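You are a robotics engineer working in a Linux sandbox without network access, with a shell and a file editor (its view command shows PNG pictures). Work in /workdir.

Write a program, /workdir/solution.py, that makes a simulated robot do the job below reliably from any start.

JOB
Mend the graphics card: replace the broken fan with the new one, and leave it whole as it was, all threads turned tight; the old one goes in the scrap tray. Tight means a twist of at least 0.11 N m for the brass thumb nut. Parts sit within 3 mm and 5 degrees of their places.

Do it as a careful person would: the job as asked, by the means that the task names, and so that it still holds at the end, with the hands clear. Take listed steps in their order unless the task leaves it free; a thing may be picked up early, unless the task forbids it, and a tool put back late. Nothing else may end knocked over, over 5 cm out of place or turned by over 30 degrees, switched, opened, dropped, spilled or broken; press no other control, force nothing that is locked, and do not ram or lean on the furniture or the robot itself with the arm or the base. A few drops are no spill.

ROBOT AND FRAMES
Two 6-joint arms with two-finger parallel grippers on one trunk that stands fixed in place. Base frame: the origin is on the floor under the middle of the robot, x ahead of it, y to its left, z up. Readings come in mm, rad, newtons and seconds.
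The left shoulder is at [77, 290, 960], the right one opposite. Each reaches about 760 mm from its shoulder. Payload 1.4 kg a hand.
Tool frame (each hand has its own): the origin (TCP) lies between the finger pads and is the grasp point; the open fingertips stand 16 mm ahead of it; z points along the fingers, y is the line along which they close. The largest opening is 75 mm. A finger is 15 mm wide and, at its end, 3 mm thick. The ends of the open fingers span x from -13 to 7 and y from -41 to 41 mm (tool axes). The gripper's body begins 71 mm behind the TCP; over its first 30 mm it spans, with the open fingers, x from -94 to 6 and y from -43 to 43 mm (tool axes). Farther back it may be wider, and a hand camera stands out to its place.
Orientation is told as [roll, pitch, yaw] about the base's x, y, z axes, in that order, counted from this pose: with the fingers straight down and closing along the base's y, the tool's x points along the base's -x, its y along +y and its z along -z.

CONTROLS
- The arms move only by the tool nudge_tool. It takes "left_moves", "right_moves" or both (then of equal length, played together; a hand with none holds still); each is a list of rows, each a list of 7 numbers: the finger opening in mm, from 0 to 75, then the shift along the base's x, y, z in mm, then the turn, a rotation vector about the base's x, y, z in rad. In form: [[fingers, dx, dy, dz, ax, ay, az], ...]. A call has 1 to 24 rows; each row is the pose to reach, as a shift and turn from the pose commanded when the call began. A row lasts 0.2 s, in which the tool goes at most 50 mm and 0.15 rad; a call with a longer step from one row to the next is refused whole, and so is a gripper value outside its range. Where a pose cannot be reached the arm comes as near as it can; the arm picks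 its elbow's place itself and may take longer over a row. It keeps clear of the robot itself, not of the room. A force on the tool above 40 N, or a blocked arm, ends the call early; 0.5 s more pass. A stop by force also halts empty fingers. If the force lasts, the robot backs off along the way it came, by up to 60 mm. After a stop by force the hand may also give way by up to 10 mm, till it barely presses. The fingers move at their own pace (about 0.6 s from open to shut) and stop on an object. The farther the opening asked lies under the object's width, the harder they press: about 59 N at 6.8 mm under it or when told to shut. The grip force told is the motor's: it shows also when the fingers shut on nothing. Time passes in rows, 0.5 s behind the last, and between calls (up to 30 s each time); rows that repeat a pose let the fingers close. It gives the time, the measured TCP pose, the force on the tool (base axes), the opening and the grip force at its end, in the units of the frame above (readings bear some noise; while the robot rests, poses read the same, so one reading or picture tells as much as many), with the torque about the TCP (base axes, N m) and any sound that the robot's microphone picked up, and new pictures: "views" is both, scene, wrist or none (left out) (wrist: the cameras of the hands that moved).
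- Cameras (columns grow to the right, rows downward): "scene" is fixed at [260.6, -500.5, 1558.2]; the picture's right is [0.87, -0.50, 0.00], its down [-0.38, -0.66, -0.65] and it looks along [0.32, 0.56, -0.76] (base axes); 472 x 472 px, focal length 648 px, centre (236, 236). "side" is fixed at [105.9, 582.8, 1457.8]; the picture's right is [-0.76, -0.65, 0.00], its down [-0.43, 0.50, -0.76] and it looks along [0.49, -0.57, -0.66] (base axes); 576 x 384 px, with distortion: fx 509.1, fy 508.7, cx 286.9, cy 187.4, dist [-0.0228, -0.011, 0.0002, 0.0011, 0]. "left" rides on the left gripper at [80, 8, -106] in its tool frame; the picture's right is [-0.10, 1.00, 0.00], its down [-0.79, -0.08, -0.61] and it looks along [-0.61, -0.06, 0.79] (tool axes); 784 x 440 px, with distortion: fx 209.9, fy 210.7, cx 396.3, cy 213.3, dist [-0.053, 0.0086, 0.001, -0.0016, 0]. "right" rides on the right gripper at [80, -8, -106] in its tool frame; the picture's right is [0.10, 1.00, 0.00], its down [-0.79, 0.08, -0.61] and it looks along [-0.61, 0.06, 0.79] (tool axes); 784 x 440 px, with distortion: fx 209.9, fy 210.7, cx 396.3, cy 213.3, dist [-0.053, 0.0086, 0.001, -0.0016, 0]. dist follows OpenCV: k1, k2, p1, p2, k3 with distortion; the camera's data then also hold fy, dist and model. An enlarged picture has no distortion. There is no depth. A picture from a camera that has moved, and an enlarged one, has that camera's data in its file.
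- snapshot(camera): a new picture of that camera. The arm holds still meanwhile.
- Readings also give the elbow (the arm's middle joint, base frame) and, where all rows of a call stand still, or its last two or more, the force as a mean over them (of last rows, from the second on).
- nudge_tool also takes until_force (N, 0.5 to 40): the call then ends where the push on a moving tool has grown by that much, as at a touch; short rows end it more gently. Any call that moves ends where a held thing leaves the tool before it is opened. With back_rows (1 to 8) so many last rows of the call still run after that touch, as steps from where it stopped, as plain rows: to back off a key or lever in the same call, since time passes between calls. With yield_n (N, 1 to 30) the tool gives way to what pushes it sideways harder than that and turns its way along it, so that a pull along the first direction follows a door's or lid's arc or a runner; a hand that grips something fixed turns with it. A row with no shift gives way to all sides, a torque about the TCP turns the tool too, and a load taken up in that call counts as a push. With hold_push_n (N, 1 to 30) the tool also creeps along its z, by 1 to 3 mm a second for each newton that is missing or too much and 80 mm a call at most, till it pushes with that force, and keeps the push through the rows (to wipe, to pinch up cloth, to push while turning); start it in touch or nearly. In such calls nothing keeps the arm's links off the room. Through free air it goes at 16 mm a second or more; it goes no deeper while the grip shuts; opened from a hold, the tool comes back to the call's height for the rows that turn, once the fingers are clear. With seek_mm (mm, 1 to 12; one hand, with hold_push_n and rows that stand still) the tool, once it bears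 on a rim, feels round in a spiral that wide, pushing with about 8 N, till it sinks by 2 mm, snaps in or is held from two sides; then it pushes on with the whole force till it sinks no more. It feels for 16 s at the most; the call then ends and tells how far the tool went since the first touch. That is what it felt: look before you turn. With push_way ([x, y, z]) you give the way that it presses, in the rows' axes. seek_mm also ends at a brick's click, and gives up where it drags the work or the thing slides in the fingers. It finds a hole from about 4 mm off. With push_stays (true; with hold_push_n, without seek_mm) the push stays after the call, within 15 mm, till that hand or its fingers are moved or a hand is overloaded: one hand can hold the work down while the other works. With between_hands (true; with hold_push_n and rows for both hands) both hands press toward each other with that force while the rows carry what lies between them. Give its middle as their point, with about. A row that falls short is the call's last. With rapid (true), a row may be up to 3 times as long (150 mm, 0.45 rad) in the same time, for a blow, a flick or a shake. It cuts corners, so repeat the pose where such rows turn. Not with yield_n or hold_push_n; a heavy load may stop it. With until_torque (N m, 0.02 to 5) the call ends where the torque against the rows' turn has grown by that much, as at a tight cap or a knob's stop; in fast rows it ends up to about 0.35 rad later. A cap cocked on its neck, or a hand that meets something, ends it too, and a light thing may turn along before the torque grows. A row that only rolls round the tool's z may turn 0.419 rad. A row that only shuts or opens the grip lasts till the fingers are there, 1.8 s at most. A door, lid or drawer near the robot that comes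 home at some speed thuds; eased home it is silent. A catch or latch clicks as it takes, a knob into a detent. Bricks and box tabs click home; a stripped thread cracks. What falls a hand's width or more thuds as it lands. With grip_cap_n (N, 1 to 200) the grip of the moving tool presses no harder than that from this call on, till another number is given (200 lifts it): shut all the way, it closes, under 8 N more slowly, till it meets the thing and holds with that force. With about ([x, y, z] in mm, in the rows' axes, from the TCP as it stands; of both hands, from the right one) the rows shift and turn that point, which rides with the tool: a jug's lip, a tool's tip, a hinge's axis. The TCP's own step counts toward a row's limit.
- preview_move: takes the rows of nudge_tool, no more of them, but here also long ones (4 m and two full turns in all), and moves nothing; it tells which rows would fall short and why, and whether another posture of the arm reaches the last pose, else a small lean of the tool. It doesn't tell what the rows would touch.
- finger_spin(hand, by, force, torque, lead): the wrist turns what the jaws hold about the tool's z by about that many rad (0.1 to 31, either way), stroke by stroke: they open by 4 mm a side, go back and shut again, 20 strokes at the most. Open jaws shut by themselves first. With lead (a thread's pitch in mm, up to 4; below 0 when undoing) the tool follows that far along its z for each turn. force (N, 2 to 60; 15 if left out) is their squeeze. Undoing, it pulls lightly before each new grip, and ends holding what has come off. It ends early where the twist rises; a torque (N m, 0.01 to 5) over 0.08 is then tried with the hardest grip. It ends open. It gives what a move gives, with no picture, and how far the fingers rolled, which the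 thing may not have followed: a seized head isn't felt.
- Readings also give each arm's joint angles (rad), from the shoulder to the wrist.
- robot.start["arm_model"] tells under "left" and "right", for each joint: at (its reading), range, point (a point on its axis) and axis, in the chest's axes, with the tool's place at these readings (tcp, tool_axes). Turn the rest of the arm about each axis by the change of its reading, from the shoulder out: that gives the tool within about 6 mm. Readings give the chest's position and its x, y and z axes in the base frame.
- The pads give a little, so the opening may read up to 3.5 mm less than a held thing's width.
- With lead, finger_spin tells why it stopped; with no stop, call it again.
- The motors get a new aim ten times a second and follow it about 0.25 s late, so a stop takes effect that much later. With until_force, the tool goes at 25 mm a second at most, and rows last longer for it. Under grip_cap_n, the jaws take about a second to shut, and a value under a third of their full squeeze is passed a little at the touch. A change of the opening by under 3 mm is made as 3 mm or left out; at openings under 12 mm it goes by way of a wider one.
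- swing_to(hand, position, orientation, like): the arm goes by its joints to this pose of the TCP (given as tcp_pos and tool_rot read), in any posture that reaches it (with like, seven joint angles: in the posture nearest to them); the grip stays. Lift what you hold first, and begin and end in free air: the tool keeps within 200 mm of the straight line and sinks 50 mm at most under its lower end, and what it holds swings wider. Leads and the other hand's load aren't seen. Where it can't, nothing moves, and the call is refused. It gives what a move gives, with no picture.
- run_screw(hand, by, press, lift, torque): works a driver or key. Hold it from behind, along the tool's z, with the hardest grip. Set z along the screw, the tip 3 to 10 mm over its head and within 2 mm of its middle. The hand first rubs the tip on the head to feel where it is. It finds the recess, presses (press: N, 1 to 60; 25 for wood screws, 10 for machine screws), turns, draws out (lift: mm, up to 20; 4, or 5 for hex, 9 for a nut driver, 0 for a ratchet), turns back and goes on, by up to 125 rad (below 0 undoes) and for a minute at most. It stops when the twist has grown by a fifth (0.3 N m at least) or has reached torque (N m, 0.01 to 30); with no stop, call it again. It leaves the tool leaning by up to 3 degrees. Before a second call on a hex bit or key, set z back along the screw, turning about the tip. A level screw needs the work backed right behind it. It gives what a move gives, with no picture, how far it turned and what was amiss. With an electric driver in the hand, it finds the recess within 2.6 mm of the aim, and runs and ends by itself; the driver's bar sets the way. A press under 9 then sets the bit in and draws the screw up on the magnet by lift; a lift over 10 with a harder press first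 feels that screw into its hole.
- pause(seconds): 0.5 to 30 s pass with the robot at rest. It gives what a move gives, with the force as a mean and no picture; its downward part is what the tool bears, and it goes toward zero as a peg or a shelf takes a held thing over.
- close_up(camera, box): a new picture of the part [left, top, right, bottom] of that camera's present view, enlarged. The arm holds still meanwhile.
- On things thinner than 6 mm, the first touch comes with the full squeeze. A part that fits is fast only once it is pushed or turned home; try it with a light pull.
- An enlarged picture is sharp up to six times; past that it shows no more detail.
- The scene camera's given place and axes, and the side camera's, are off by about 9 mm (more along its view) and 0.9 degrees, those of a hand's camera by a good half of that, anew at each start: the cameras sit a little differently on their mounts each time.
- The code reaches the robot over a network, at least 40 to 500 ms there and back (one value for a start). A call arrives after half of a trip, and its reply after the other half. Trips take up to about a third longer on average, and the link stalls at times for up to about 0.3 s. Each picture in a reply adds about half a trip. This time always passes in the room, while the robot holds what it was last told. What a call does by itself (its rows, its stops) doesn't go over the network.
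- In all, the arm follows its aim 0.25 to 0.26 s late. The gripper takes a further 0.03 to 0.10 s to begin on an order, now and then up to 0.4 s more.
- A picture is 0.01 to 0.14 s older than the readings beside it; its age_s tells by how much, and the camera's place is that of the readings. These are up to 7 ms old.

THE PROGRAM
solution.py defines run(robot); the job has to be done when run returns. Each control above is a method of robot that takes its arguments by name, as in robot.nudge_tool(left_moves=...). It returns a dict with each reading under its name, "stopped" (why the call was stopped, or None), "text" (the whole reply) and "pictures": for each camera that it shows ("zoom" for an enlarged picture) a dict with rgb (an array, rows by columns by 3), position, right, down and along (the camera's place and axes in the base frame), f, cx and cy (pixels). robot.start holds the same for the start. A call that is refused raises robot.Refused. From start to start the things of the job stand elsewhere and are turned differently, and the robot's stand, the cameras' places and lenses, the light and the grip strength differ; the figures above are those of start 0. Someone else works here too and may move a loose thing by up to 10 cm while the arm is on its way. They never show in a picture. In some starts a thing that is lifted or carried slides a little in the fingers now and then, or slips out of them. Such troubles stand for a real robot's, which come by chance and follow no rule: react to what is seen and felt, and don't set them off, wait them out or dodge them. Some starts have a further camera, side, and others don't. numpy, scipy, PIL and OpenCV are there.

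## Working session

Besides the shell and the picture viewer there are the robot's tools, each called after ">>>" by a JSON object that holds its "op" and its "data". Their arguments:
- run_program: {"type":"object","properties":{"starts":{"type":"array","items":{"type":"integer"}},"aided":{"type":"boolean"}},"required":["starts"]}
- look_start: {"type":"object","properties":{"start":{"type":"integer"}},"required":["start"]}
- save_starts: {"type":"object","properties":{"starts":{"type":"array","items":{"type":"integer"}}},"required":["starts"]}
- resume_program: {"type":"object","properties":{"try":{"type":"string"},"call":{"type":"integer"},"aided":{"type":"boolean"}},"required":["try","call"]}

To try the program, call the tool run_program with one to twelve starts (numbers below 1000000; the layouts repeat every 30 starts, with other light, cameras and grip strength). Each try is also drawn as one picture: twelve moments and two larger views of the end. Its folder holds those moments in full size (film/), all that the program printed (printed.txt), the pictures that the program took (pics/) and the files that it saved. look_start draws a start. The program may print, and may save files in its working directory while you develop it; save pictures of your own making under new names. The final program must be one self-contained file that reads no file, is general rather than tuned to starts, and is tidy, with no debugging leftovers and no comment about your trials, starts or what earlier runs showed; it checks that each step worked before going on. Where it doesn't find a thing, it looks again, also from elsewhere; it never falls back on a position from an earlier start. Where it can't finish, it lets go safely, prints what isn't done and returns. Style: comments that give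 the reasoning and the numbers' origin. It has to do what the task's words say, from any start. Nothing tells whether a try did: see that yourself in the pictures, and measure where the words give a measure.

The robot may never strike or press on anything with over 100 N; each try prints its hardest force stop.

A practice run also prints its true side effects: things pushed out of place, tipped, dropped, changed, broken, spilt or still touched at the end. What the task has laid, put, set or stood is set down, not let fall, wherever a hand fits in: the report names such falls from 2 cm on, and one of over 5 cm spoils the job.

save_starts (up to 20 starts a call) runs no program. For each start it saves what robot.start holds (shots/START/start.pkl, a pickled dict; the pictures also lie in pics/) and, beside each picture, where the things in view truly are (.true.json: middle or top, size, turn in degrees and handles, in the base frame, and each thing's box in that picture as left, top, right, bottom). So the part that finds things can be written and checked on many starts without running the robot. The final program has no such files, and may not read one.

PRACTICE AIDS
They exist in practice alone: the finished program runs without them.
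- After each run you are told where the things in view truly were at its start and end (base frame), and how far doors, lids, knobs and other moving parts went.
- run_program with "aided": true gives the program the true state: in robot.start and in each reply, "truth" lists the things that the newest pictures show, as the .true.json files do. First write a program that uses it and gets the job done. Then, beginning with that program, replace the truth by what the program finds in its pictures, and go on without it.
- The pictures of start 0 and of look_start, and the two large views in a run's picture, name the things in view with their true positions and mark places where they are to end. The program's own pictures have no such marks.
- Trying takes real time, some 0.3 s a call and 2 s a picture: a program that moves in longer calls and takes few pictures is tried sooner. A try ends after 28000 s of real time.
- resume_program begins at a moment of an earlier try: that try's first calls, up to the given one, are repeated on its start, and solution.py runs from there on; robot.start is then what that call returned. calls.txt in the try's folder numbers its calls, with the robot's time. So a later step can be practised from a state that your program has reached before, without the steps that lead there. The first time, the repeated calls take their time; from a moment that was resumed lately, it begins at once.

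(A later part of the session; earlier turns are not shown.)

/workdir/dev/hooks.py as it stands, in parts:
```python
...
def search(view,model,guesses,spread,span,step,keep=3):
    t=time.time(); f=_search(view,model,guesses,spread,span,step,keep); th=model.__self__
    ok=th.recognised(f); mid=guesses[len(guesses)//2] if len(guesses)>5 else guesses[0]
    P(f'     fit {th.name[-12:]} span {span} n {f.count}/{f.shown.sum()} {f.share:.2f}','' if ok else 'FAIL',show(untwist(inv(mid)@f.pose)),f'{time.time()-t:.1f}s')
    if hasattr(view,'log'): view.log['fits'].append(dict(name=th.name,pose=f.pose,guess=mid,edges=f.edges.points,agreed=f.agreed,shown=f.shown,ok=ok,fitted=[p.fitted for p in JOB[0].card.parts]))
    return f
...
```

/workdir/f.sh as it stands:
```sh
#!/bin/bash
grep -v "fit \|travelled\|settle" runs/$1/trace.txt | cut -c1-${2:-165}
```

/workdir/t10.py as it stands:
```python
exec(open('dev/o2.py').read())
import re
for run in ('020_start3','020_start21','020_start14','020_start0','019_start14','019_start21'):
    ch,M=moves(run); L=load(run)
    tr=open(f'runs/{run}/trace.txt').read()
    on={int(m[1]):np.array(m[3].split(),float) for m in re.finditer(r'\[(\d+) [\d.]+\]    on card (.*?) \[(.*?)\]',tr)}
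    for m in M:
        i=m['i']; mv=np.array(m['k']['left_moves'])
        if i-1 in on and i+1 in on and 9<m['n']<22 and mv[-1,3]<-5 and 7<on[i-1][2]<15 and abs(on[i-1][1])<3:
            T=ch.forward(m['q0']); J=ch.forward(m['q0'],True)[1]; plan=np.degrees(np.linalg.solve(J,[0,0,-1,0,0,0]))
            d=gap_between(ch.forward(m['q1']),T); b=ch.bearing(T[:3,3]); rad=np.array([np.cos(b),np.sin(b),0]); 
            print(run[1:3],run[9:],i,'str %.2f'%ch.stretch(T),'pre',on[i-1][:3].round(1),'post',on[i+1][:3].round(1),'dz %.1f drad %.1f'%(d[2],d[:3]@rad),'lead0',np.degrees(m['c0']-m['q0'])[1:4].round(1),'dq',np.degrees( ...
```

```bash
cd /workdir; ./f.sh 020_start0 200 | sed -n '150,268p' | sed 's/ lead .*//' | cut -c1-150
```

```text
[343 681.3]    rise 3.81 pred 3.88 stud [448.2  67.6] yaw [-44.9   0.4] cd [ 0.9 -0.1] truth@343 [422, 228, 748, -12, 0] [453, 61, 784, -36, 0]
[345 688.5]    turned [-4.  1.] rise 3.37 roll -2.0 F [4.3, -5.5, -0.8] T [-0.23, -0.06, 0.02] gap 14.3
[348 695.8]    rise 3.25 pred 3.37 stud [449.1  65.8] yaw [-42.    0.4] cd [0.  1.9] truth@348 [422, 228, 748, -12, 0] [453, 58, 784, 96, 0]
[349 702.0]    turned [-4.01  1.  ] rise 2.86 roll -2.0 F [4.1, -5.1, -0.2] T [-0.23, -0.25, 0.07] gap 14.3
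[352 709.2]    rise 2.7 pred 2.86 stud [449.2  64.4] yaw [-41.7   0.3] cd [-0.6  3.1] truth@352 [422, 228, 748, -12, 0] [453, 57, 783, -131, 0]
[355 717.3]    turned [-4.  1.] rise 2.35 roll -2.0 F [4.4, -4.3, -0.9] T [-0.2, -0.06, 0.07] gap 14.6
[358 724.6]    rise 2.39 pred 2.35 stud [450.4  63.5] yaw [-38.2   0.2] cd [-0.6  4. ] truth@358 [422, 228, 748, -12, 0] [455, 57, 783, 2, 0]
[359 730.8]    turned [-4.01  1.  ] rise 1.84 roll -2.01 F [1.9, -3.8, -1.8] T [-0.2, -0.14, 0.06] gap 14.3
[362 738.1]    rise 1.74 pred 1.84 stud [450.3  62.6] yaw [-38.4   0.2] cd [-1.5  4. ] truth@362 [422, 228, 748, -12, 0] [454, 56, 782, 135, 0]
[363 744.5]    turned [-4.01  1.  ] rise 1.33 roll -2.01 F [5.1, -5.5, 0.2] T [-0.09, 0.05, 0.05] gap 14.3
[366 751.8]    rise 1.06 pred 1.33 stud [452.2  61.5] yaw [-36.2   0.2] cd [-1.4  4. ] truth@366 [422, 228, 748, -12, 0] [456, 55, 782, -96, 0]
[367 758.0]    turned [-4.01  1.  ] rise 0.82 roll -2.0 F [5.7, -5.2, -0.8] T [-0.24, 0.0, 0.08] gap 14.6
[370 765.2]    rise 0.59 pred 0.82 stud [453.7  60.8] yaw [-33.    0.2] cd [-2.8  4. ] truth@370 [422, 228, 748, -12, 0] [457, 54, 781, 34, 0]
[371 771.4]    turned [-4.  1.] rise 0.31 roll -2.0 F [6.1, -6.3, -0.3] T [-0.14, -0.03, 0.12] gap 14.3
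[374 778.7]    rise 0.04 pred 0.31 stud [453.1  60.6] yaw [-33.    0.2] cd [-3.8  4. ] truth@374 [422, 228, 748, -12, 0] [457, 54, 781, 166, 0]
[378 786.3]    turned [-2.06  1.  ] rise 0.05 roll -0.06 F [-7.6, 5.4, 0.7] T [-0.06, -0.03, 0.09] gap 14.3
[379 787.9]    turned [-0.15  0.  ] rise 0.03 roll -0.21 F [3.0, -1.2, -2.6] T [-0.09, 0.06, 0.05] gap 14.3
[380 789.4]    turned [-0.15  0.  ] rise 0.01 roll -0.35 F [5.9, -3.6, -2.4] T [-0.04, 0.02, 0.04] gap 14.3
[381 790.9]    turned [-0.15  0.  ] rise 0.0 roll -0.5 F [10.2, -6.6, -0.7] T [0.0, -0.02, 0.1] gap 14.3
[382 792.5]    turned [-0.15  0.  ] rise 0.0 roll -0.65 F [9.1, -6.4, -0.8] T [-0.01, -0.15, 0.03] gap 14.3
[383 794.0]    turned [-0.15  0.  ] rise 0.0 roll -0.8 F [7.8, -5.8, -1.8] T [0.04, -0.14, 0.05] gap 14.3
[384 795.6]    turned [-0.15  0.  ] rise 0.0 roll -0.94 F [8.3, -5.2, -1.2] T [-0.02, -0.2, 0.1] gap 14.3
[385 797.1]    turned [-0.15  0.  ] rise 0.0 roll -1.09 F [9.0, -5.6, -1.9] T [0.04, -0.08, 0.16] gap 14.3
[386 798.7]    turned [-0.04  0.  ] rise 0.0 roll -1.12 F [4.5, -2.3, -2.9] T [-0.01, -0.23, 0.1] gap 14.3
[389 801.5]    twist 0.098
[390 803.1]    turned [-0.15  0.  ] rise 0.0 roll -1.25 F [7.0, -4.7, -0.9] T [-0.09, -0.13, 0.2] gap 14.3
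[391 804.6]    turned [-0.04  0.  ] rise 0.0 roll -1.29 F [8.4, -6.1, -0.9] T [0.2, 0.21, 0.21] gap 14.3
[394 807.6]    twist 0.158
[395 809.2]    turned [-0.04  4.  ] rise 0.0 roll -1.33 F [7.1, -4.6, 0.7] T [0.05, 0.12, 0.15] gap 14.3
[398 811.9]    twist 0.14
[399 813.4]    turned [-0.04  4.  ] rise 0.0 roll -1.37 F [7.8, -5.5, 0.5] T [0.11, 0.11, 0.21] gap 14.3
[402 816.2]    twist 0.173
[403 817.8]    turned [-0.04  8.  ] rise 0.0 roll -1.4 F [6.6, -5.7, 1.8] T [0.1, 0.21, 0.24] gap 14.6
[406 820.5]    twist 0.192
[407 822.1]    turned [-0.04  8.  ] rise 0.0 roll -1.43 F [7.9, -5.5, 1.7] T [0.12, 0.26, 0.28] gap 14.6
[410 824.9]    twist 0.208
[411 826.5]    turned [-0.04  8.  ] rise 0.0 roll -1.46 F [7.2, -4.3, 1.4] T [0.15, 0.44, 0.29] gap 14.6
[414 829.3]    twist 0.202
[415 830.8]    turned [-0.04 12.  ] rise 0.0 roll -1.49 F [5.4, -3.9, 1.6] T [0.0, 0.09, 0.25] gap 14.6
[418 833.6]    twist 0.198
[419 835.1]    turned [-0.04 12.  ] rise 0.0 roll -1.51 F [7.3, -3.9, 3.1] T [0.23, 0.44, 0.3] gap 14.6
[422 837.9]    twist 0.227
[423 839.4]    turned [-0.04 12.  ] rise 0.0 roll -1.54 F [7.1, -4.5, 3.1] T [0.27, 0.47, 0.35] gap 14.6
[426 842.3]    twist 0.252
[426 842.3] TROUBLE the thumb nut at the card's end bears only 0.18 N m
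[430 855.4]    saw card [397.7  95.8 772.6 -33.9   0.3] learnt truth@430 [403, 90, 763, -35, 0]
[432 858.3]    rise -0.42 pred 0.0 stud [453.5  58. ] yaw [-33.8   0.3] cd [0. 0.] truth@432 [422, 228, 748, -12, 0] [457, 52, 780, -38, 0]
[434 862.0]    turned [-0.15  0.  ] rise 0.0 roll 1.86 F [-8.5, 2.6, -0.2] T [0.02, 0.0, 0.28] gap 14.3
[435 863.5]    turned [-0.04  0.  ] rise 0.0 roll 1.82 F [-9.1, 4.8, 0.0] T [-0.18, -0.32, 0.1] gap 14.3
[438 866.3]    twist 0.078
[439 867.9]    turned [-0.15  0.  ] rise 0.0 roll 1.67 F [-10.0, 4.2, 0.1] T [-0.06, -0.2, 0.09] gap 14.3
[440 869.4]    turned [-0.15  0.  ] rise 0.0 roll 1.51 F [-8.3, 4.5, 1.3] T [-0.19, -0.25, 0.12] gap 14.3
[441 870.9]    turned [-0.15  0.  ] rise 0.0 roll 1.36 F [-9.0, 6.1, 1.0] T [-0.29, -0.27, 0.17] gap 14.3
[442 872.5]    turned [-0.04  0.  ] rise 0.0 roll 1.31 F [-8.0, 6.0, 0.1] T [-0.3, -0.21, 0.08] gap 14.3
[445 875.3]    twist 0.072
[446 876.8]    turned [-0.15  0.  ] rise 0.0 roll 1.15 F [-7.5, 5.0, 0.8] T [-0.28, -0.2, 0.09] gap 14.3
[447 878.4]    turned [-0.15  0.  ] rise 0.0 roll 1.0 F [-10.4, 7.5, -0.1] T [-0.34, -0.19, 0.07] gap 14.3
[448 879.9]    turned [-0.15  0.  ] rise 0.0 roll 0.83 F [-9.2, 7.2, 0.1] T [-0.27, -0.1, 0.1] gap 14.6
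[449 881.4]    turned [-0.15  0.  ] rise 0.0 roll 0.68 F [-9.7, 7.7, 0.2] T [-0.33, -0.02, 0.12] gap 14.6
[450 883.0]    turned [-0.15  0.  ] rise 0.0 roll 0.52 F [-9.9, 8.3, -0.5] T [-0.42, 0.05, 0.13] gap 14.6
[451 884.5]    turned [-0.15  0.  ] rise 0.0 roll 0.37 F [-9.8, 8.7, 0.5] T [-0.31, 0.08, 0.12] gap 14.6
[452 886.0]    turned [-0.15  0.  ] rise 0.0 roll 0.21 F [-10.4, 8.3, 0.9] T [-0.29, 0.11, 0.09] gap 14.6
[453 887.6]    turned [-0.15  0.  ] rise 0.0 roll 0.06 F [-7.4, 6.2, 0.3] T [-0.33, 0.17, 0.09] gap 14.6
[454 889.1]    turned [-0.15  0.  ] rise 0.0 roll -0.1 F [-5.1, 5.7, 0.4] T [-0.36, 0.21, 0.09] gap 14.6
[455 890.7]    turned [-0.15  0.  ] rise 0.0 roll -0.26 F [-10.6, 8.9, -0.1] T [-0.28, 0.29, 0.09] gap 14.6
[456 892.2]    turned [-0.15  0.  ] rise 0.0 roll -0.4 F [-11.2, 9.0, 1.0] T [-0.22, 0.16, 0.14] gap 14.6
[457 893.9]    turned [-0.15  0.  ] rise 0.0 roll -0.54 F [-10.2, 8.3, 0.7] T [-0.11, 0.13, 0.17] gap 14.6
[458 895.4]    turned [-0.04  0.  ] rise 0.0 roll -0.57 F [-3.2, 3.5, 1.6] T [-0.17, 0.07, 0.19] gap 14.6
[461 898.2]    twist 0.142
[462 899.8]    turned [-0.04  4.  ] rise 0.0 roll -0.61 F [-4.0, 4.1, 3.4] T [-0.23, 0.2, 0.17] gap 14.6
[465 902.7]    twist 0.1
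[466 904.2]    turned [-0.15  0.  ] rise 0.0 roll -0.77 F [7.3, -1.6, -1.6] T [-0.09, 0.22, 0.17] gap 14.6
[467 905.7]    turned [-0.04  0.  ] rise 0.0 roll -0.8 F [-2.5, 4.3, -2.9] T [-0.05, 0.06, 0.16] gap 14.6
[470 908.5]    twist 0.15
[471 910.1]    turned [-0.04  4.  ] rise 0.0 roll -0.84 F [4.7, -0.9, 0.4] T [-0.11, 0.18, 0.17] gap 14.3
[474 912.9]    twist 0.112
[475 914.4]    turned [-0.15  0.  ] rise 0.0 roll -0.99 F [12.3, -5.3, 0.0] T [-0.12, 0.21, 0.17] gap 14.3
[476 916.0]    turned [-0.04  0.  ] rise 0.0 roll -1.02 F [7.3, -4.5, -2.7] T [-0.01, 0.08, 0.19] gap 14.3
[479 918.8]    twist 0.16
[480 920.3]    turned [-0.04  4.  ] rise 0.0 roll -1.06 F [6.6, -2.1, -1.2] T [-0.01, 0.23, 0.13] gap 14.3
[483 923.3]    twist 0.125
[484 924.8]    turned [-0.15  0.  ] rise 0.0 roll -1.2 F [12.0, -5.5, -0.6] T [-0.06, 0.2, 0.22] gap 14.3
[485 926.4]    turned [-0.04  0.  ] rise 0.0 roll -1.22 F [7.5, -4.1, -1.5] T [-0.02, 0.13, 0.17] gap 14.3
[488 929.1]    twist 0.15
[489 930.7]    turned [-0.04  4.  ] rise 0.0 roll -1.27 F [12.2, -6.4, 0.6] T [0.0, 0.48, 0.12] gap 14.3
[492 933.5]    twist 0.085
[493 935.0]    turned [-0.15  0.  ] rise 0.0 roll -1.41 F [11.4, -5.4, -1.1] T [-0.03, 0.19, 0.18] gap 14.3
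[494 936.8]    turned [-0.04  0.  ] rise 0.0 roll -1.43 F [6.5, -3.3, -2.2] T [0.02, 0.08, 0.17] gap 14.3
[497 939.6]    twist 0.143
[498 941.1]    turned [-0.04  4.  ] rise 0.0 roll -1.47 F [11.8, -6.0, 0.7] T [0.01, 0.26, 0.15] gap 14.3
[501 943.9]    twist 0.132
[502 945.5]    turned [-0.15  0.  ] rise 0.0 roll -1.6 F [11.3, -5.2, -0.5] T [0.03, 0.15, 0.17] gap 14.3
[503 947.0]    turned [-0.04  0.  ] rise 0.0 roll -1.63 F [10.6, -5.8, -1.9] T [0.02, 0.17, 0.21] gap 14.3
[506 949.8]    twist 0.155
[507 951.3]    turned [-0.04  4.  ] rise 0.0 roll -1.68 F [8.6, -5.8, -1.9] T [0.13, 0.27, 0.09] gap 14.3
[510 954.1]    twist 0.112
[511 955.6]    turned [-0.15  0.  ] rise 0.0 roll -1.8 F [7.8, -3.0, -1.3] T [-0.02, 0.08, 0.23] gap 14.3
[512 957.2]    turned [-0.04  0.  ] rise 0.0 roll -1.83 F [10.3, -6.0, -1.4] T [0.06, 0.19, 0.22] gap 14.3
[515 960.0]    twist 0.183
[516 961.5]    turned [-0.04  4.  ] rise 0.0 roll -1.86 F [5.7, -3.3, -0.2] T [0.03, 0.1, 0.23] gap 14.3
[519 964.3]    twist 0.14
[520 965.8]    turned [-0.04  4.  ] rise 0.0 roll -1.91 F [10.2, -5.6, 1.5] T [0.16, 0.42, 0.19] gap 14.3
[523 968.6]    twist 0.158
[524 970.2]    turned [-0.04  8.  ] rise 0.0 roll -1.94 F [6.5, -3.6, 2.4] T [0.06, 0.31, 0.19] gap 14.3
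[527 973.0]    twist 0.192
[528 974.5]    turned [-0.04  8.  ] rise 0.0 roll -1.96 F [7.8, -4.3, 3.4] T [0.08, 0.28, 0.34] gap 14.3
[531 977.3]    twist 0.248
[532 978.9]    turned [-0.04  8.  ] rise 0.0 roll -1.98 F [6.4, -3.5, 3.1] T [-0.02, 0.22, 0.25] gap 14.3
[535 981.6]    twist 0.235
[536 983.2]    turned [-0.04 12.  ] rise 0.0 roll -2.01 F [5.3, -2.9, 3.2] T [0.13, 0.3, 0.3] gap 14.3
[539 986.0]    twist 0.227
[540 987.5]    turned [-0.04 12.  ] rise 0.0 roll -2.03 F [6.1, -3.1, 3.2] T [-0.01, 0.19, 0.31] gap 14.3
[543 990.3]    twist 0.242
[544 991.9]    turned [-0.04 12.  ] rise 0.0 roll -2.05 F [3.6, -1.8, 2.6] T [0.09, 0.25, 0.27] gap 14.3
[547 994.6]    twist 0.21
[547 994.6] TROUBLE the thumb nut at the card's end bears only 0.14 N m
[554 1008.5]   scan left card True [565.3  10.7 772.  -57.3   0. ] truth@554 [568, 0, 763, 121, 0]
[554 1008.5] TROUBLE the card is not where it was
[555 1014.8] TROUBLE the left arm cannot reach [602. -46. 840.]
```

```bash
cd /workdir; for r in runs/019_* runs/020_*; do echo $r; grep -A14 "CHECKPOINT take off the thumb" $r/trace.txt >/dev/null; python3 - $r <<'P'
import sys,re
L=open(sys.argv[1]+'/trace.txt').read().split('\n')
cur=None
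for l in L:
    if 'CHECKPOINT' in l:
        if cur: print('  ',' '.join(cur))
        cur=[] if 'take off the thumb' in l else None
    elif cur is not None and ' rise ' in l and 'pred' in l:
        m=re.search(r'rise (\S+) pred (\S+).*yaw \[\s*(\S+)\s+(\S+?)\s*\]',l); cur.append(f'{float(m[1]):.1f}/{float(m[3]):.0f}')
P
done
```

```text
runs/019_start0
   -0.0/-62 0.6/-62 0.9/-58 1.4/-54 2.1/-52 2.5/-47 3.1/-46 3.6/-46 4.0/-45 4.5/-46 4.6/-45 8.1/-46
runs/019_start14
   -0.1/-75 0.3/-75 0.9/-75 1.5/-75 2.0/-75 2.5/-75 3.1/-75 3.7/-75 4.0/-75 4.4/-73 4.6/-73 14.4/-73
runs/019_start21
   -0.2/-90 0.5/-89 0.9/-89 1.4/-89 2.0/-89 2.4/-89 3.0/-89 3.4/-89 3.8/-89 4.4/-87 4.6/-87 8.9/-87
runs/019_start3
   0.0/-112 0.6/-111 1.0/-110 1.4/-110 1.9/-110 2.3/-110 2.8/-110 3.5/-109 3.9/-109 4.2/-108 4.4/-108 10.2/-109
runs/020_start0
   0.1/-62 0.6/-61 1.0/-59 1.5/-58 2.0/-57 2.5/-56 3.1/-55 3.6/-54 4.0/-51 4.6/-52 4.6/-51 12.8/-50
   -0.0/-51 0.6/-50 1.2/-50 1.6/-50 2.1/-50 2.5/-50 3.0/-50 3.6/-50 4.1/-50 4.2/-49 4.7/-49 8.6/-49
runs/020_start14
   0.1/-76 0.7/-76 1.1/-76 1.7/-76 2.2/-76 2.7/-76 3.2/-76 3.7/-76 4.2/-76 4.7/-78 4.8/-76 12.6/-76
   -0.1/-76 0.5/-76 0.9/-76 1.5/-76 2.0/-76 2.5/-76 3.1/-76 3.5/-76 3.9/-76 4.5/-75 4.6/-75 11.3/-75
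runs/020_start21
   0.1/-90 0.6/-90 1.0/-90 1.5/-90 1.9/-91 2.4/-91 3.0/-90 3.4/-90 3.9/-91 4.5/-92 4.4/-91 13.8/-91
   -0.2/-91 0.4/-91 0.8/-91 1.6/-91 2.3/-91 2.7/-91 3.4/-91 3.9/-91 4.5/-91 4.8/-90 5.4/-90 13.3/-90
runs/020_start3
   0.0/-112 0.5/-112 0.9/-112 1.4/-112 1.9/-112 2.4/-112 3.0/-112 3.4/-112 3.9/-112 4.7/-114 4.5/-113 12.1/-113
   0.5/-113 1.2/-113 1.2/-113 1.9/-113 2.5/-112 3.0/-112 3.3/-113 3.7/-113 4.5/-113 5.3/-112 4.9/-112 9.7/-112
runs/020_start5
   0.2/-89 0.7/-89 1.1/-90 1.7/-89 2.1/-90 2.7/-90 3.1/-90 3.6/-89 4.1/-90 4.3/-91 4.5/-91 12.8/-90
   -0.2/-90 0.2/-90 0.6/-90 1.2/-90 1.6/-90 2.1/-90 2.6/-89 3.1/-90 3.8/-90 6.1/-89
runs/020_start7
   0.1/-89 0.7/-89 1.0/-89 1.5/-90 1.9/-90 2.4/-90 3.0/-90 3.5/-90 4.0/-90 4.5/-91 4.5/-91 13.4/-91
   -0.1/-91 0.5/-90 1.2/-90 1.8/-90 2.2/-90 3.0/-90 3.5/-90 3.9/-90 4.4/-90 4.4/-88 5.1/-89 9.2/-90
```

```bash
cd /workdir; cat dev/t12.py; cat dev/t10.py; sed -n '60,200p' dev/o2.py; cat dev/t2.py
```

```text
            for k,(v,T,(eye,n,f,g)) in enumerate(zip(views,poses,data)):
                d=x[len(free)+6*k:][:6]; r.append(d/np.array(spread)*.3)
                r.append(np.sum((v.project(apply(T@twist(d),model(q,eye,k).points))-f)*n,1)[g])
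            return np.concatenate(r)
        s=least_squares(res,np.zeros(len(free)+6*len(views)),loss='cauchy',f_scale=max(.4,reach/5),x_scale=np.r_[[1]*len(free),[1,1,1,.01,.01,.01]*len(views)],max_nfev=12)
        p.update({a:p[a]+s.x[i] for i,a in enumerate(free)}); poses=[T@twist(s.x[len(free)+6*k:][:6]) for k,T in enumerate(poses)]
    sd=np.sqrt(np.diag(np.linalg.inv(s.jac.T@s.jac)))*.4
    print('median res',np.median(abs(s.fun)).round(2),{a:f'{p[a]:.2f}~{sd[i]:.2f}' for i,a in enumerate(free)}); return p,poses
def seg(a,b,darker,colour,n):
    a,b=np.array(a,float),np.array(b,float); return Edges(a+np.outer((np.arange(n)+.5)/n,b-a),(b-a)/np.linalg.norm(b-a),darker,colour)
def rundir(run): return glob.glob(f'/workdir/runs/{run}*')[0]
_L={}
def V(run,n,base=0,hide=True):
    """view of call n (as numbered in trace.txt)"""
    L=_L.setdefault(run,None) or load(run); _L[run]=L
    name,k,o=L[n-1-base]; key,p=next(iter(o['pictures'].items()))
    idx=sum(1 for l in L[:n-base] if l[2].get('pictures'))
    f=[sorted((x for x in glob.glob(f'{rundir(run)}/pics/*.png') if not x.split('/')[-1].startswith('000')),key=lambda x:int(x.split('/')[-1].split('_')[0]))[idx-1-sum(1 for l in L if l[2].get('pictures'))]]
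    p=dict(p,rgb=np.array(Image.open(f[0]).convert('RGB'))); v=View(p)
    if 'pose' in k:
        v.pose=k['pose']
        if hide: v=v.without(np.max([v.area(apply(inv(k['X']),o)) for o in finger_outlines(k['gap'])],0))
    v.k=k; v.truth=o.get('truth'); return v
class F_:
    def __init__(s,d): s.pose=d['pose']; s.edges=Edges(d['edges'],0,0,0); s.agreed=d['agreed']; s.shown=d['shown']
def pic(run,n,base=0,h=600,gain=1.3):
    v=V(run,n,base); im=overlay(v,[F_(d) for d in v.k.get('fits',[])],gain,h/v.height); ImageDraw.Draw(im).text((4,4),f'{run} {n}',fill=(255,255,0)); return im
def moves(run,side='left'):
    L=load(run); n=int(run.split('start')[1]); st=pickle.load(open(f"/workdir/shots/{n%30}/start.pkl",'rb'))
    ch=Chain(st['arm_model'][side],st['chest position']); out=[]
    rq=lambda o:ch.inverse(rp(o,side),np.array(o[side+'_joint angles'])[Chain.JOINTS])[0]
    o0=st if n<30 else None
    first=True
    for i,(n_,k,o) in enumerate(L):
        if n_!='nudge_tool' or side+'_moves' not in k: continue
        if o0 is None: return ch,None
        if first: C=rp(o0,side); q=c=rq(o0); first=False
        r=k[side+'_moves'][-1]; C=frame(rot(r[4:])@C[:3,:3],C[:3,3]+r[1:4]); q1=rq(o)
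        if o['stopped']: C=rp(o,side)
        c1=ch.inverse(C,q1)[0]; out.append(dict(i=i+1,n=len(k[side+'_moves']),q0=q,q1=q1,c0=c,c1=c1,o=o,k=k)); q,c=q1,c1
    return ch,out
def story(run,a,b,base=0,near=None):
    L=load(run)
    for i in range(a-1-base,b-base):
        n,k,o=L[i]; T=[t for t in o.get('truth') or [] if 'centre' in t]
        f=lambda t:f"{[int(x) for x in t['centre']]} {int(t['yaw'])}/{t['tilt']}"
        nuts=[t for t in T if 'nut' in t['name']]; card=[t for t in T if t['name']=='graphics card']
        if n=='nudge_tool' and 'left_moves' in k:
            p=np.array(o['left_tcp_pos']); nuts.sort(key=lambda t:np.linalg.norm(t['centre']-p))
            print(i+1+base,f"{len(k['left_moves']):2d}r",o['time_s'],p,'q7',o['left_joint angles'][6],'gap',o['left_finger_gap'],'F',o['left_contact_force'],'Tz',o['left_wrist_torque'][2],'| nut',f(nuts[0]) if nuts else '','card',f(card[0]) if card else '',o['stopped'] or '',[x for x in o if 'sound' in x or 'hear' in x])
def twists(run,a,b,base=0):
    L=load(run); out=[]; last=None
    for i in range(a-1-base,b-base):
        n,k,o=L[i]
        if n!='nudge_tool' or 'left_moves' not in k or o['left_finger_gap']>20: continue
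        T=[t for t in o.get('truth') or [] if 'centre' in t]; p=np.array(o['left_tcp_pos'])
        nuts=sorted([t for t in T if 'nut' in t['name']],key=lambda t:np.linalg.norm(t['centre']-p)); card=[t for t in T if t['name']=='graphics card']
        if len(k['left_moves'])>1:
            out.append(f"\n{i+1+base} hand {np.degrees(o['left_tool_rot'][2]):.1f} nut {nuts[0]['yaw']:.0f} card {card[0]['yaw']:.0f} gap {o['left_finger_gap']} Tz {o['left_wrist_torque'][2]}" if nuts and card else '')
        else: out.append(f"({np.degrees(o['left_tool_rot'][2]):.1f} {o['left_wrist_torque'][2]})")
    print(*out)
exec_t1=1
def _tighten(self,nut):
    arm=self.left; P('  tighten',state(arm)); y0=yaw_of(self.card.pose)
    for k in range(10):
        try: self.look_on_card(nut)
        except Trouble as w: P(w)
        P('   card turned',round((yaw_of(self.card.pose)-y0)/DEG,2),'q7',round(arm.q[5]/DEG,2),state(arm))
        if abs(yaw_of(self.card.pose)-y0)>6*DEG and k>3: break
        arm.send([(0,arm.q,arm.lead+np.array([0,0,0,0,0,-1.0*DEG]))]*3)
Repair.tighten=_tighten
_steps=Repair.steps
def _s2(self):
    S=_steps(self); k=int(abs(self.left.link.robot.start['left_tcp_pos'][0])*10)%2 if not RESUME[0] else 0
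    return S[:2]+[S[2+k],S[8+k],S[-1]]
Repair.steps=_s2cat: dev/t12.py: No such file or directory
cat: dev/t10.py: No such file or directory
```

```bash
cd /workdir; ls . dev; cat t12.py t10.py
```

```text
.:
b.sh
dev
f.sh
lay.py
m.png
m1.png
m2.png
mont.py
overview.txt
pics
runs
shots
solution.py
src
src_old
start0
t1.py
t10.py
t11.py
t12.py
t2.py
t3.py
t4.py
t5.py
t6.py
t7.py
t8.py
t9.py

dev:
arm.py
base.py
e1.py
e2.py
e3.py
e4.py
e5.py
e6.py
e7.py
e8.py
e9.py
g1.py
g2.py
g3.py
g4.py
g5.py
h1.py
h2.py
h3.py
h4.py
h5.py
h6.py
h7.py
h8.py
h9.py
hooks.py
kin.py
o2.py
off.py
reach.py
t0.py
t1.py
t2.py
tmp_skills.py
vis.py
exec(open('dev/o2.py').read())
import re
items=pickle.load(open('/tmp/items.pkl','rb')); card=Card()
def rest(eye):
    seen=~blocked(eye,card.board.points,Shroud.low,Shroud.high); return card.board[seen]+Fan.label.moved(at(*card.mark))
def off(run,n):
    v=V(run,n); T=[f for f in v.k['fits'] if f['name']=='card'][-1]['pose']
    for f in v.k['fits']:
        if 'nut' in f['name']: v=v.without(card.nuts[0].covers(v,f['pose']))
    A=Fit(v,card.shroud.edges,T,(3,3,3,.03,.03,.03),(3,2,2))
    B=Fit(v,rest,A.pose,(.6,.6,.01,1e-4,1e-4,.5*DEG),(5,4,3,2,2))
    M=inv(T)@B.pose; S=inv(B.pose)@A.pose
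    return f'shroud {A.share:.2f} rest {B.count}/{B.shown.sum()} seat {show(untwist(S))[[0,1,5]]}',[(apply(M,[s*67,0,0])-[s*67,0,0])[:2].round(1) for s in (1,-1)]
for run,n,s,ok in items:
    a,b=off(run,n); print(run,n,a,'stud',b[s<0],'went in at',ok[:2])
for run in ('020_start3','020_start21','020_start14','020_start0'):
    tr=open(f'runs/{run}/trace.txt').read()
    n=[int(m[1]) for m in re.finditer(r'\[(\d+) [\d.]+\]    on card shroud',tr)][-1]; print(run,n,'after fit',off(run,n)[0])
    ns=[int(m[1]) for m in re.finditer(r'\[(\d+) [\d.]+\]    saw card',tr)][:3]
    for n in ns: print('   original',n,off(run,n)[0])
exec(open('dev/o2.py').read())
import re
for run in ('020_start3','020_start21','020_start14','020_start0','019_start14','019_start21'):
    ch,M=moves(run); L=load(run)
    tr=open(f'runs/{run}/trace.txt').read()
    on={int(m[1]):np.array(m[3].split(),float) for m in re.finditer(r'\[(\d+) [\d.]+\]    on card (.*?) \[(.*?)\]',tr)}
    for m in M:
        i=m['i']; mv=np.array(m['k']['left_moves'])
        if i-1 in on and i+1 in on and 9<m['n']<22 and mv[-1,3]<-5 and 7<on[i-1][2]<15 and abs(on[i-1][1])<3:
            T=ch.forward(m['q0']); J=ch.forward(m['q0'],True)[1]; plan=np.degrees(np.linalg.solve(J,[0,0,-1,0,0,0]))
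            d=gap_between(ch.forward(m['q1']),T); b=ch.bearing(T[:3,3]); rad=np.array([np.cos(b),np.sin(b),0]); 
            print(run[1:3],run[9:],i,'str %.2f'%ch.stretch(T),'pre',on[i-1][:3].round(1),'post',on[i+1][:3].round(1),'dz %.1f drad %.1f'%(d[2],d[:3]@rad),'lead0',np.degrees(m['c0']-m['q0'])[1:4].round(1),'dq',np.degrees(m['q1']-m['q0'])[1:4],'plan',(plan*-d[2])[1:4],'lead1',np.degrees(m['c1']-m['q1'])[1:4].round(1))
```

```bash
cd /workdir; python3 t10.py | cut -c1-120; grep -h "on card shroud" runs/020_*/trace.txt | cut -c1-80 | awk '{$1="";$2="";print}' | tr -d '\n' | sed 's/on card shroud//g; s/truth@[0-9]*//g' | cut -c1-3000
```

```text
20 3 217 str 0.80 pre [ 0.1 -0.   9.8] post [0.6 2.2 7.5] dz -3.0 drad 2.1 lead0 [ 1.5 -0.3  0.2] dq [ 0.29  0.22 -1.03]
20 3 233 str 0.80 pre [ 0.   0.3 10.6] post [0.5 2.4 7.4] dz -4.4 drad 2.2 lead0 [-0.2 -0.2 -0.1] dq [ 0.44  0.33 -1.27]
20 3 243 str 0.80 pre [-1.1 -0.4  9.2] post [-0.6  1.6  7.4] dz -2.7 drad 1.4 lead0 [-0.3 -0.1  0.6] dq [ 0.28  0.16 -0.
20 3 267 str 0.80 pre [ 0.8 -0.2 10.2] post [1.9 2.  7.7] dz -3.9 drad 1.9 lead0 [-0.2 -0.3  0.1] dq [ 0.36  0.28 -1.21]
20 3 276 str 0.80 pre [ 0.7 -0.3 10.5] post [0.5 0.4 0.2] dz -11.1 drad 0.8 lead0 [-0.2 -0.3  0.2] dq [ 1.49  0.14 -1.58
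20 3 302 str 0.79 pre [-0.3  0.1 13.8] post [-0.6  0.5 -0.3] dz -14.7 drad 0.5 lead0 [-0.2 -0.2  0.1] dq [ 1.52  1.09 -2
20 3 344 str 0.90 pre [ 0.1 -0.4 11.8] post [1.2 2.9 8.2] dz -4.5 drad 3.6 lead0 [-0.3 -0.2  0.7] dq [ 0.29  0.35 -1.48]
20 3 356 str 0.90 pre [-0.1  0.5 11.2] post [0.1 1.2 8.2] dz -4.4 drad 1.1 lead0 [-1.7  0.1 -0.9] dq [ 0.43  0.19 -0.8 ]
20 3 368 str 0.90 pre [ 0.4 -0.  11.5] post [1.  1.9 8.2] dz -4.6 drad 1.8 lead0 [ 1.4 -0.2 -0.6] dq [ 0.3   0.45 -1.19]
20 3 374 str 0.90 pre [ 0.3  1.5 11.9] post [0.3 1.7 8.3] dz -4.7 drad 0.3 lead0 [ 1.  -0.2  0.2] dq [ 0.28  0.56 -0.98]
20 3 383 str 0.90 pre [ 0.2  0.3 12.1] post [0.8 2.2 8.2] dz -4.8 drad 2.8 lead0 [-0.3  1.2 -0.2] dq [ 0.27  0.49 -1.48]
20 3 419 str 0.90 pre [-0.2 -0.4 10.2] post [ 0.7 -1.   5.1] dz -6.6 drad -0.1 lead0 [-2.  -0.1 -0. ] dq [ 0.29  1.   -1
20 3 611 str 0.88 pre [-0.4 -0.3 11.3] post [-0.8  2.1  7.6] dz -5.0 drad 2.6 lead0 [-1.9  0.1 -0.2] dq [ 0.35  0.41 -1.
20 3 629 str 0.88 pre [-0.3  0.1 10.6] post [-0.5  2.2  7.6] dz -4.2 drad 2.5 lead0 [-0.3 -0.1 -0.8] dq [ 0.39  0.17 -1.
20 3 639 str 0.87 pre [ 0.2 -1.3 10.7] post [-0.1  1.3  7.6] dz -4.4 drad 2.4 lead0 [-0.4 -0.  -0.7] dq [ 0.46  0.1  -1.
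20 3 645 str 0.88 pre [-0.1  1.3 11.9] post [-0.1  2.9  7.7] dz -5.2 drad 2.3 lead0 [ 1.1 -0.4  0.7] dq [ 0.5   0.22 -1.
20 3 652 str 0.88 pre [ 0.2 -0.  12.3] post [0.  2.6 7.6] dz -6.1 drad 2.6 lead0 [-1.9 -0.1 -0. ] dq [ 0.73  0.02 -1.13]
20 3 687 str 0.88 pre [-0.  -0.5 10.7] post [-0.3  2.1  7.6] dz -4.2 drad 2.4 lead0 [ 1.  -0.1 -0.2] dq [ 0.24  0.43 -1.
20 3 699 str 0.88 pre [ 0.1  0.5 11.3] post [-0.1  3.   7.6] dz -4.7 drad 2.7 lead0 [-0.4 -0.1 -0.6] dq [ 0.44  0.18 -1.
20 21 243 str 0.83 pre [-0.1  0.2  9.9] post [-0.   1.6  8. ] dz -2.9 drad 1.4 lead0 [-0.3 -0.2 -0.1] dq [ 0.12  0.48 -1
20 21 253 str 0.84 pre [ 0.   0.1 10. ] post [0.6 1.7 8.1] dz -3.0 drad 2.0 lead0 [ 1.2 -0.1 -0. ] dq [ 0.33  0.12 -0.92
20 21 264 str 0.84 pre [-0.8  0.5  9.6] post [0.2 1.5 8.1] dz -2.7 drad 1.8 lead0 [-0.3 -0.1  0.7] dq [ 0.06  0.46 -1.12
20 21 279 str 0.84 pre [0.9 0.6 9.1] post [1.8 2.  8.1] dz -2.3 drad 1.3 lead0 [-0.3 -0.1 -0.8] dq [ 0.17  0.26 -0.84] p
20 21 286 str 0.84 pre [ 0.3 -0.  10. ] post [1.1 1.3 7.8] dz -3.0 drad 1.4 lead0 [ 1.1 -0.  -0.1] dq [ 0.19  0.35 -1.04
20 21 324 str 0.84 pre [ 0.2  0.1 10.5] post [ 0.2 -0.2  1.2] dz -9.4 drad 0.0 lead0 [ 1.2 -0.1 -0.8] dq [ 1.04  0.42 -1
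20 21 359 str 0.80 pre [ 0.2  0.1 13.5] post [0.7 0.7 0.4] dz -13.2 drad 1.1 lead0 [ 1.3 -0.1 -0. ] dq [ 1.59  0.49 -2.1
20 21 390 str 0.92 pre [ 0.1 -0.1 11.4] post [0.8 0.8 6.7] dz -5.4 drad 1.4 lead0 [-0.4 -0.1  0.6] dq [ 0.25  0.7  -1.39
20 21 406 str 0.92 pre [-0.1 -0.2 10.8] post [0.6 0.9 6.8] dz -4.5 drad 0.6 lead0 [-0.4 -0.1 -1.2] dq [ 0.05  0.88 -1.29
20 21 416 str 0.92 pre [-0.2 -0.7 11.9] post [-0.4 -0.5  3.8] dz -8.3 drad 1.1 lead0 [ 1.4 -0.1  0.5] dq [ 0.91  0.21 -1
20 21 550 str 0.82 pre [-0.1  0.4 10.5] post [-0.2 -0.2  4. ] dz -7.1 drad -0.0 lead0 [-0.2 -0.3 -0.7] dq [ 0.85  0.26 -
20 14 209 str 0.70 pre [ 0.4  0.4 10.3] post [0.2 0.3 0.8] dz -10.3 drad -0.5 lead0 [-1.6 -0.2  0.1] dq [ 1.34  0.59 -1.
20 14 233 str 0.67 pre [ 0.2  0.2 14.3] post [-0.5 -1.   0.1] dz -14.6 drad -0.9 lead0 [ 1.  -0.   0.9] dq [ 1.69  1.3  
20 14 270 str 0.77 pre [-0.4 -0.3 10.6] post [-1.  -1.   8.3] dz -2.9 drad -0.7 lead0 [ 1.2  0.  -0.2] dq [ 0.37  0.15 -
20 14 292 str 0.77 pre [-0.1 -0.4 11.4] post [0.8 0.3 5.1] dz -7.1 drad 1.2 lead0 [-0.1 -0.3 -0.5] dq [ 0.62  0.65 -1.68
20 14 435 str 0.69 pre [ 0.  -0.4 10.4] post [ 0.8 -0.7  4.6] dz -6.2 drad -0.7 lead0 [-1.5 -0.1 -0.5] dq [ 0.54  0.79 -
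20 0 237 str 0.85 pre [ 0.1 -0.5  9.4] post [ 0.6 -0.2  0.8] dz -9.7 drad 0.7 lead0 [-0.3  0.  -0.7] dq [ 0.71  1.03 -2.
20 0 271 str 0.82 pre [ 0.1 -0.2 12.4] post [0.8 0.1 0.9] dz -13.4 drad 0.5 lead0 [-1.6 -0.1  0.1] dq [ 1.27  0.99 -2.51
20 0 316 str 0.93 pre [ 0.4  0.2 11.7] post [1.4 0.8 7.9] dz -5.2 drad 1.3 lead0 [-0.4  0.2 -0.9] dq [ 0.25  0.68 -1.34]
20 0 331 str 0.94 pre [ 0.3  0.1 11.7] post [-0.  -0.1  4.7] dz -7.3 drad 1.1 lead0 [ 1.2 -0.   0.6] dq [ 0.84  0.07 -0.
19 14 102 str 0.67 pre [-0.3  0.3 11.5] post [ 0.3 -1.5  7.7] dz -4.4 drad -1.7 lead0 [-1.3  0.3 -0.4] dq [ 0.63  0.3  -
19 14 113 str 0.67 pre [ 0.4  0.1 11. ] post [0.  0.2 4.6] dz -6.6 drad -0.5 lead0 [-0.2  0.  -0.9] dq [ 0.95  0.34 -1.0
19 21 110 str 0.79 pre [-0.  -0.3 10.3] post [-0.6 -1.8  7.9] dz -3.3 drad -1.6 lead0 [-1.5  0.3 -0.4] dq [ 0.08  0.71 -
19 21 124 str 0.79 pre [ 0.  -0.3 11.4] post [-0.  -0.1  4.7] dz -7.4 drad 0.3 lead0 [-1.6 -0.1  0.1] dq [ 0.58  0.79 -1
   [ 0.4 -4.5 25. -0.4 -2. -0.3]  [405, 11   [ 0.6 -0.4 16.8 0.8 0.2 0.4]  [408, 11   [ 0.2 0.1 12.2 0.6 0.5 -0.4]  [407, 11   [-0.6 -0.6 12.6 0.6 0.6 0.2]  [407, 11   [ 0.1 -0.2 12.4 0.8 0.4 -0.1]  [408, 11   [ 0.8 0.1 0.9 0.5 -0. -0.3]  [408, 11   [ 0.8 0.1 0.3 0.7 0.4 -0.3]  [408, 11   [ 0.8 -3.9 23.7 -0.7 -0.1 -0.6]  [383, 25   [ 0.5 -2.6 16.2 0.1 0.3 0.1]  [384, 25   [ 0.3 0.2 10.6 0.2 0.6 0.1]  [386, 25   [ 0.2 0.2 14.3 0.2 0.5 -0.1]  [386, 25   [-0.5 -1. 0.1 0.8 0.5 -0.1]  [385, 25   [-0.9 -0.7 0.3 0.8 0.2 0.1]  [385, 25   [ 5.3 -4.1 28.2 -0.3 -0.3 -0.7]  [420, 12   [-1.5 0.9 18.5 0.6 0.1 0.5]  [425, 13   [-0.6 1.8 15.3 -0. -0.3 -0.5]  [426, 13   [-0. -0.8 10.8 -2.7 -0.3 -0. ]  [422, 13   [-0.1 1.1 13.8 -0.9 -1. -0. ]  [425, 13   [-0.6 -1.2 11.1 -0.5 0.9 0.3]  [422, 13   [ 0.4 0.7 14.6 0.1 0.6 -0.2]  [425, 13   [ 0.2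 0.1 13.5 -0. 0.7 0.1]  [424, 13   [0.7 0.7 0.4 0.4 0.7 0.1]  [425, 132, 763   [ 0.4 1. 0.1 -0.6 0. 0.2]  [425, 13   [ 0.7 1.1 27.4 -0.5 0.2 -0. ]  [412, 91   [ 2.5 1.8 17.7 0.1 -0.2 -0.7]  [413, 89   [-0.5 0.3 13.8 -0.3 0.7 -0.3]  [412, 92   [ 0.8 -1. 13.4 -0.2 0.3 0.9]  [411, 91   [-0.3 0.1 13.8 -0.2 0.6 -0.2]  [412, 92   [-0.6 0.5 -0.3 0.4 0.6 -0.2]  [413, 92   [-0.7 0.7 -0.1 0.2 0.3 0. ]  [413, 92
```

```bash
cd /workdir; ls runs/020_start21 runs/020_start21/film | head -40; cat overview.txt | head -30 | cut -c1-250
```

```text
runs/020_start21:
calls.txt
ck.pkl
film
film.png
log.pkl
pics
printed.txt
solution.py
trace.txt

runs/020_start21/film:
00_0s.png
01_44s.png
02_90s.png
03_139s.png
04_211s.png
05_301s.png
06_467s.png
07_645s.png
08_840s.png
09_983s.png
10_1152s.png
11_1279s.png
--- 0 ['scene', 'right', 'left', 'side'] [306.6, 127.5, 1007.1] [259.7, -74.8, 1004.3] [-0.3, 0.1, 960.0] [ 260.6 -500.5 1558.2]
    blue fan [433.0, 99.0, 764.0] [50.0, 50.0, 10.0] -44.0 [759.0, 769.0]
    brass thumb nut [405.0, 126.0, 780.0] [16.0, 16.0, 16.0] -44.0 [772.0, 788.0]
    brass thumb nut [502.0, 33.0, 780.0] [16.0, 16.0, 16.0] -44.0 [772.0, 788.0]
    broken fan [474.0, 60.0, 764.0] [50.0, 50.0, 10.0] -44.0 [759.0, 769.0]
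    fan shroud [453.0, 80.0, 763.0] [158.0, 59.0, 19.0] -44.0 [753.0, 772.0]
    graphics card [445.0, 84.0, 760.0] [186.0, 86.0, 40.0] -44.0 [740.0, 780.0]
    new fan [358.0, -89.0, 745.0] [50.0, 50.0, 10.0] -90.0 [740.0, 750.0]
    scrap tray [570.0, -150.0, 753.0] [120.0, 110.0, 26.0] -90.0 [740.0, 766.0]
--- 1 ['scene', 'right', 'left', 'side'] [320.2, 437.5, 958.3] [270.3, 1.3, 959.1] [-0.0, -0.2, 960.0] [-445.1  872.3 1492.2]
    blue fan [327.0, 330.0, 764.0] [50.0, 50.0, 10.0] -112.0 [759.0, 769.0]
    brass thumb nut [292.0, 242.0, 780.0] [16.0, 16.0, 16.0] -112.0 [772.0, 788.0]
    brass thumb nut [342.0, 366.0, 780.0] [16.0, 16.0, 16.0] -112.0 [772.0, 788.0]
    broken fan [307.0, 278.0, 764.0] [50.0, 50.0, 10.0] -112.0 [759.0, 769.0]
    fan shroud [317.0, 304.0, 763.0] [158.0, 59.0, 19.0] -112.0 [753.0, 772.0]
    graphics card [318.0, 313.0, 760.0] [186.0, 86.0, 40.0] -112.0 [740.0, 780.0]
    leaflet [706.0, 304.0, 873.0] [420.0, 193.0, 265.0] -84.0 [740.0, 1005.0]
    new fan [471.0, 153.0, 745.0] [50.0, 50.0, 10.0] 18.0 [740.0, 750.0]
    scrap tray [278.0, 51.0, 753.0] [120.0, 110.0, 26.0] 89.0 [740.0, 766.0]
--- 2 ['scene', 'right', 'left', 'side'] [298.7, 147.2, 1013.1] [264.7, -63.7, 959.6] [-0.0, -0.0, 960.0] [ 249.9  -82.8 1726.2]
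    blue fan [472.0, 143.0, 764.0] [50.0, 50.0, 10.0] -96.0 [759.0, 769.0]
    brass thumb nut [462.0, 48.0, 780.0] [16.0, 16.0, 16.0] -96.0 [772.0, 788.0]
    brass thumb nut [477.0, 182.0, 780.0] [16.0, 16.0, 16.0] -96.0 [772.0, 788.0]
    broken fan [467.0, 87.0, 764.0] [50.0, 50.0, 10.0] -96.0 [759.0, 769.0]
    fan shroud [469.0, 115.0, 763.0] [158.0, 59.0, 19.0] -96.0 [753.0, 772.0]
    graphics card [467.0, 124.0, 760.0] [186.0, 86.0, 40.0] -96.0 [740.0, 780.0]
    new fan [621.0, -97.0, 745.0] [50.0, 50.0, 10.0] 156.0 [740.0, 750.0]
    scrap tray [440.0, -205.0, 753.0] [120.0, 110.0, 26.0] -64.0 [740.0, 766.0]
--- 3 ['scene', 'right', 'left', 'side'] [290.1, 163.1, 985.8] [310.7, -115.9, 958.5] [-0.1, 0.1, 960.2] [ 442.2 -635.9 1451.9]
    blue fan [425.0, 117.0, 764.0] [50.0, 50.0, 10.0] -112.0 [759.0, 769.0]
```

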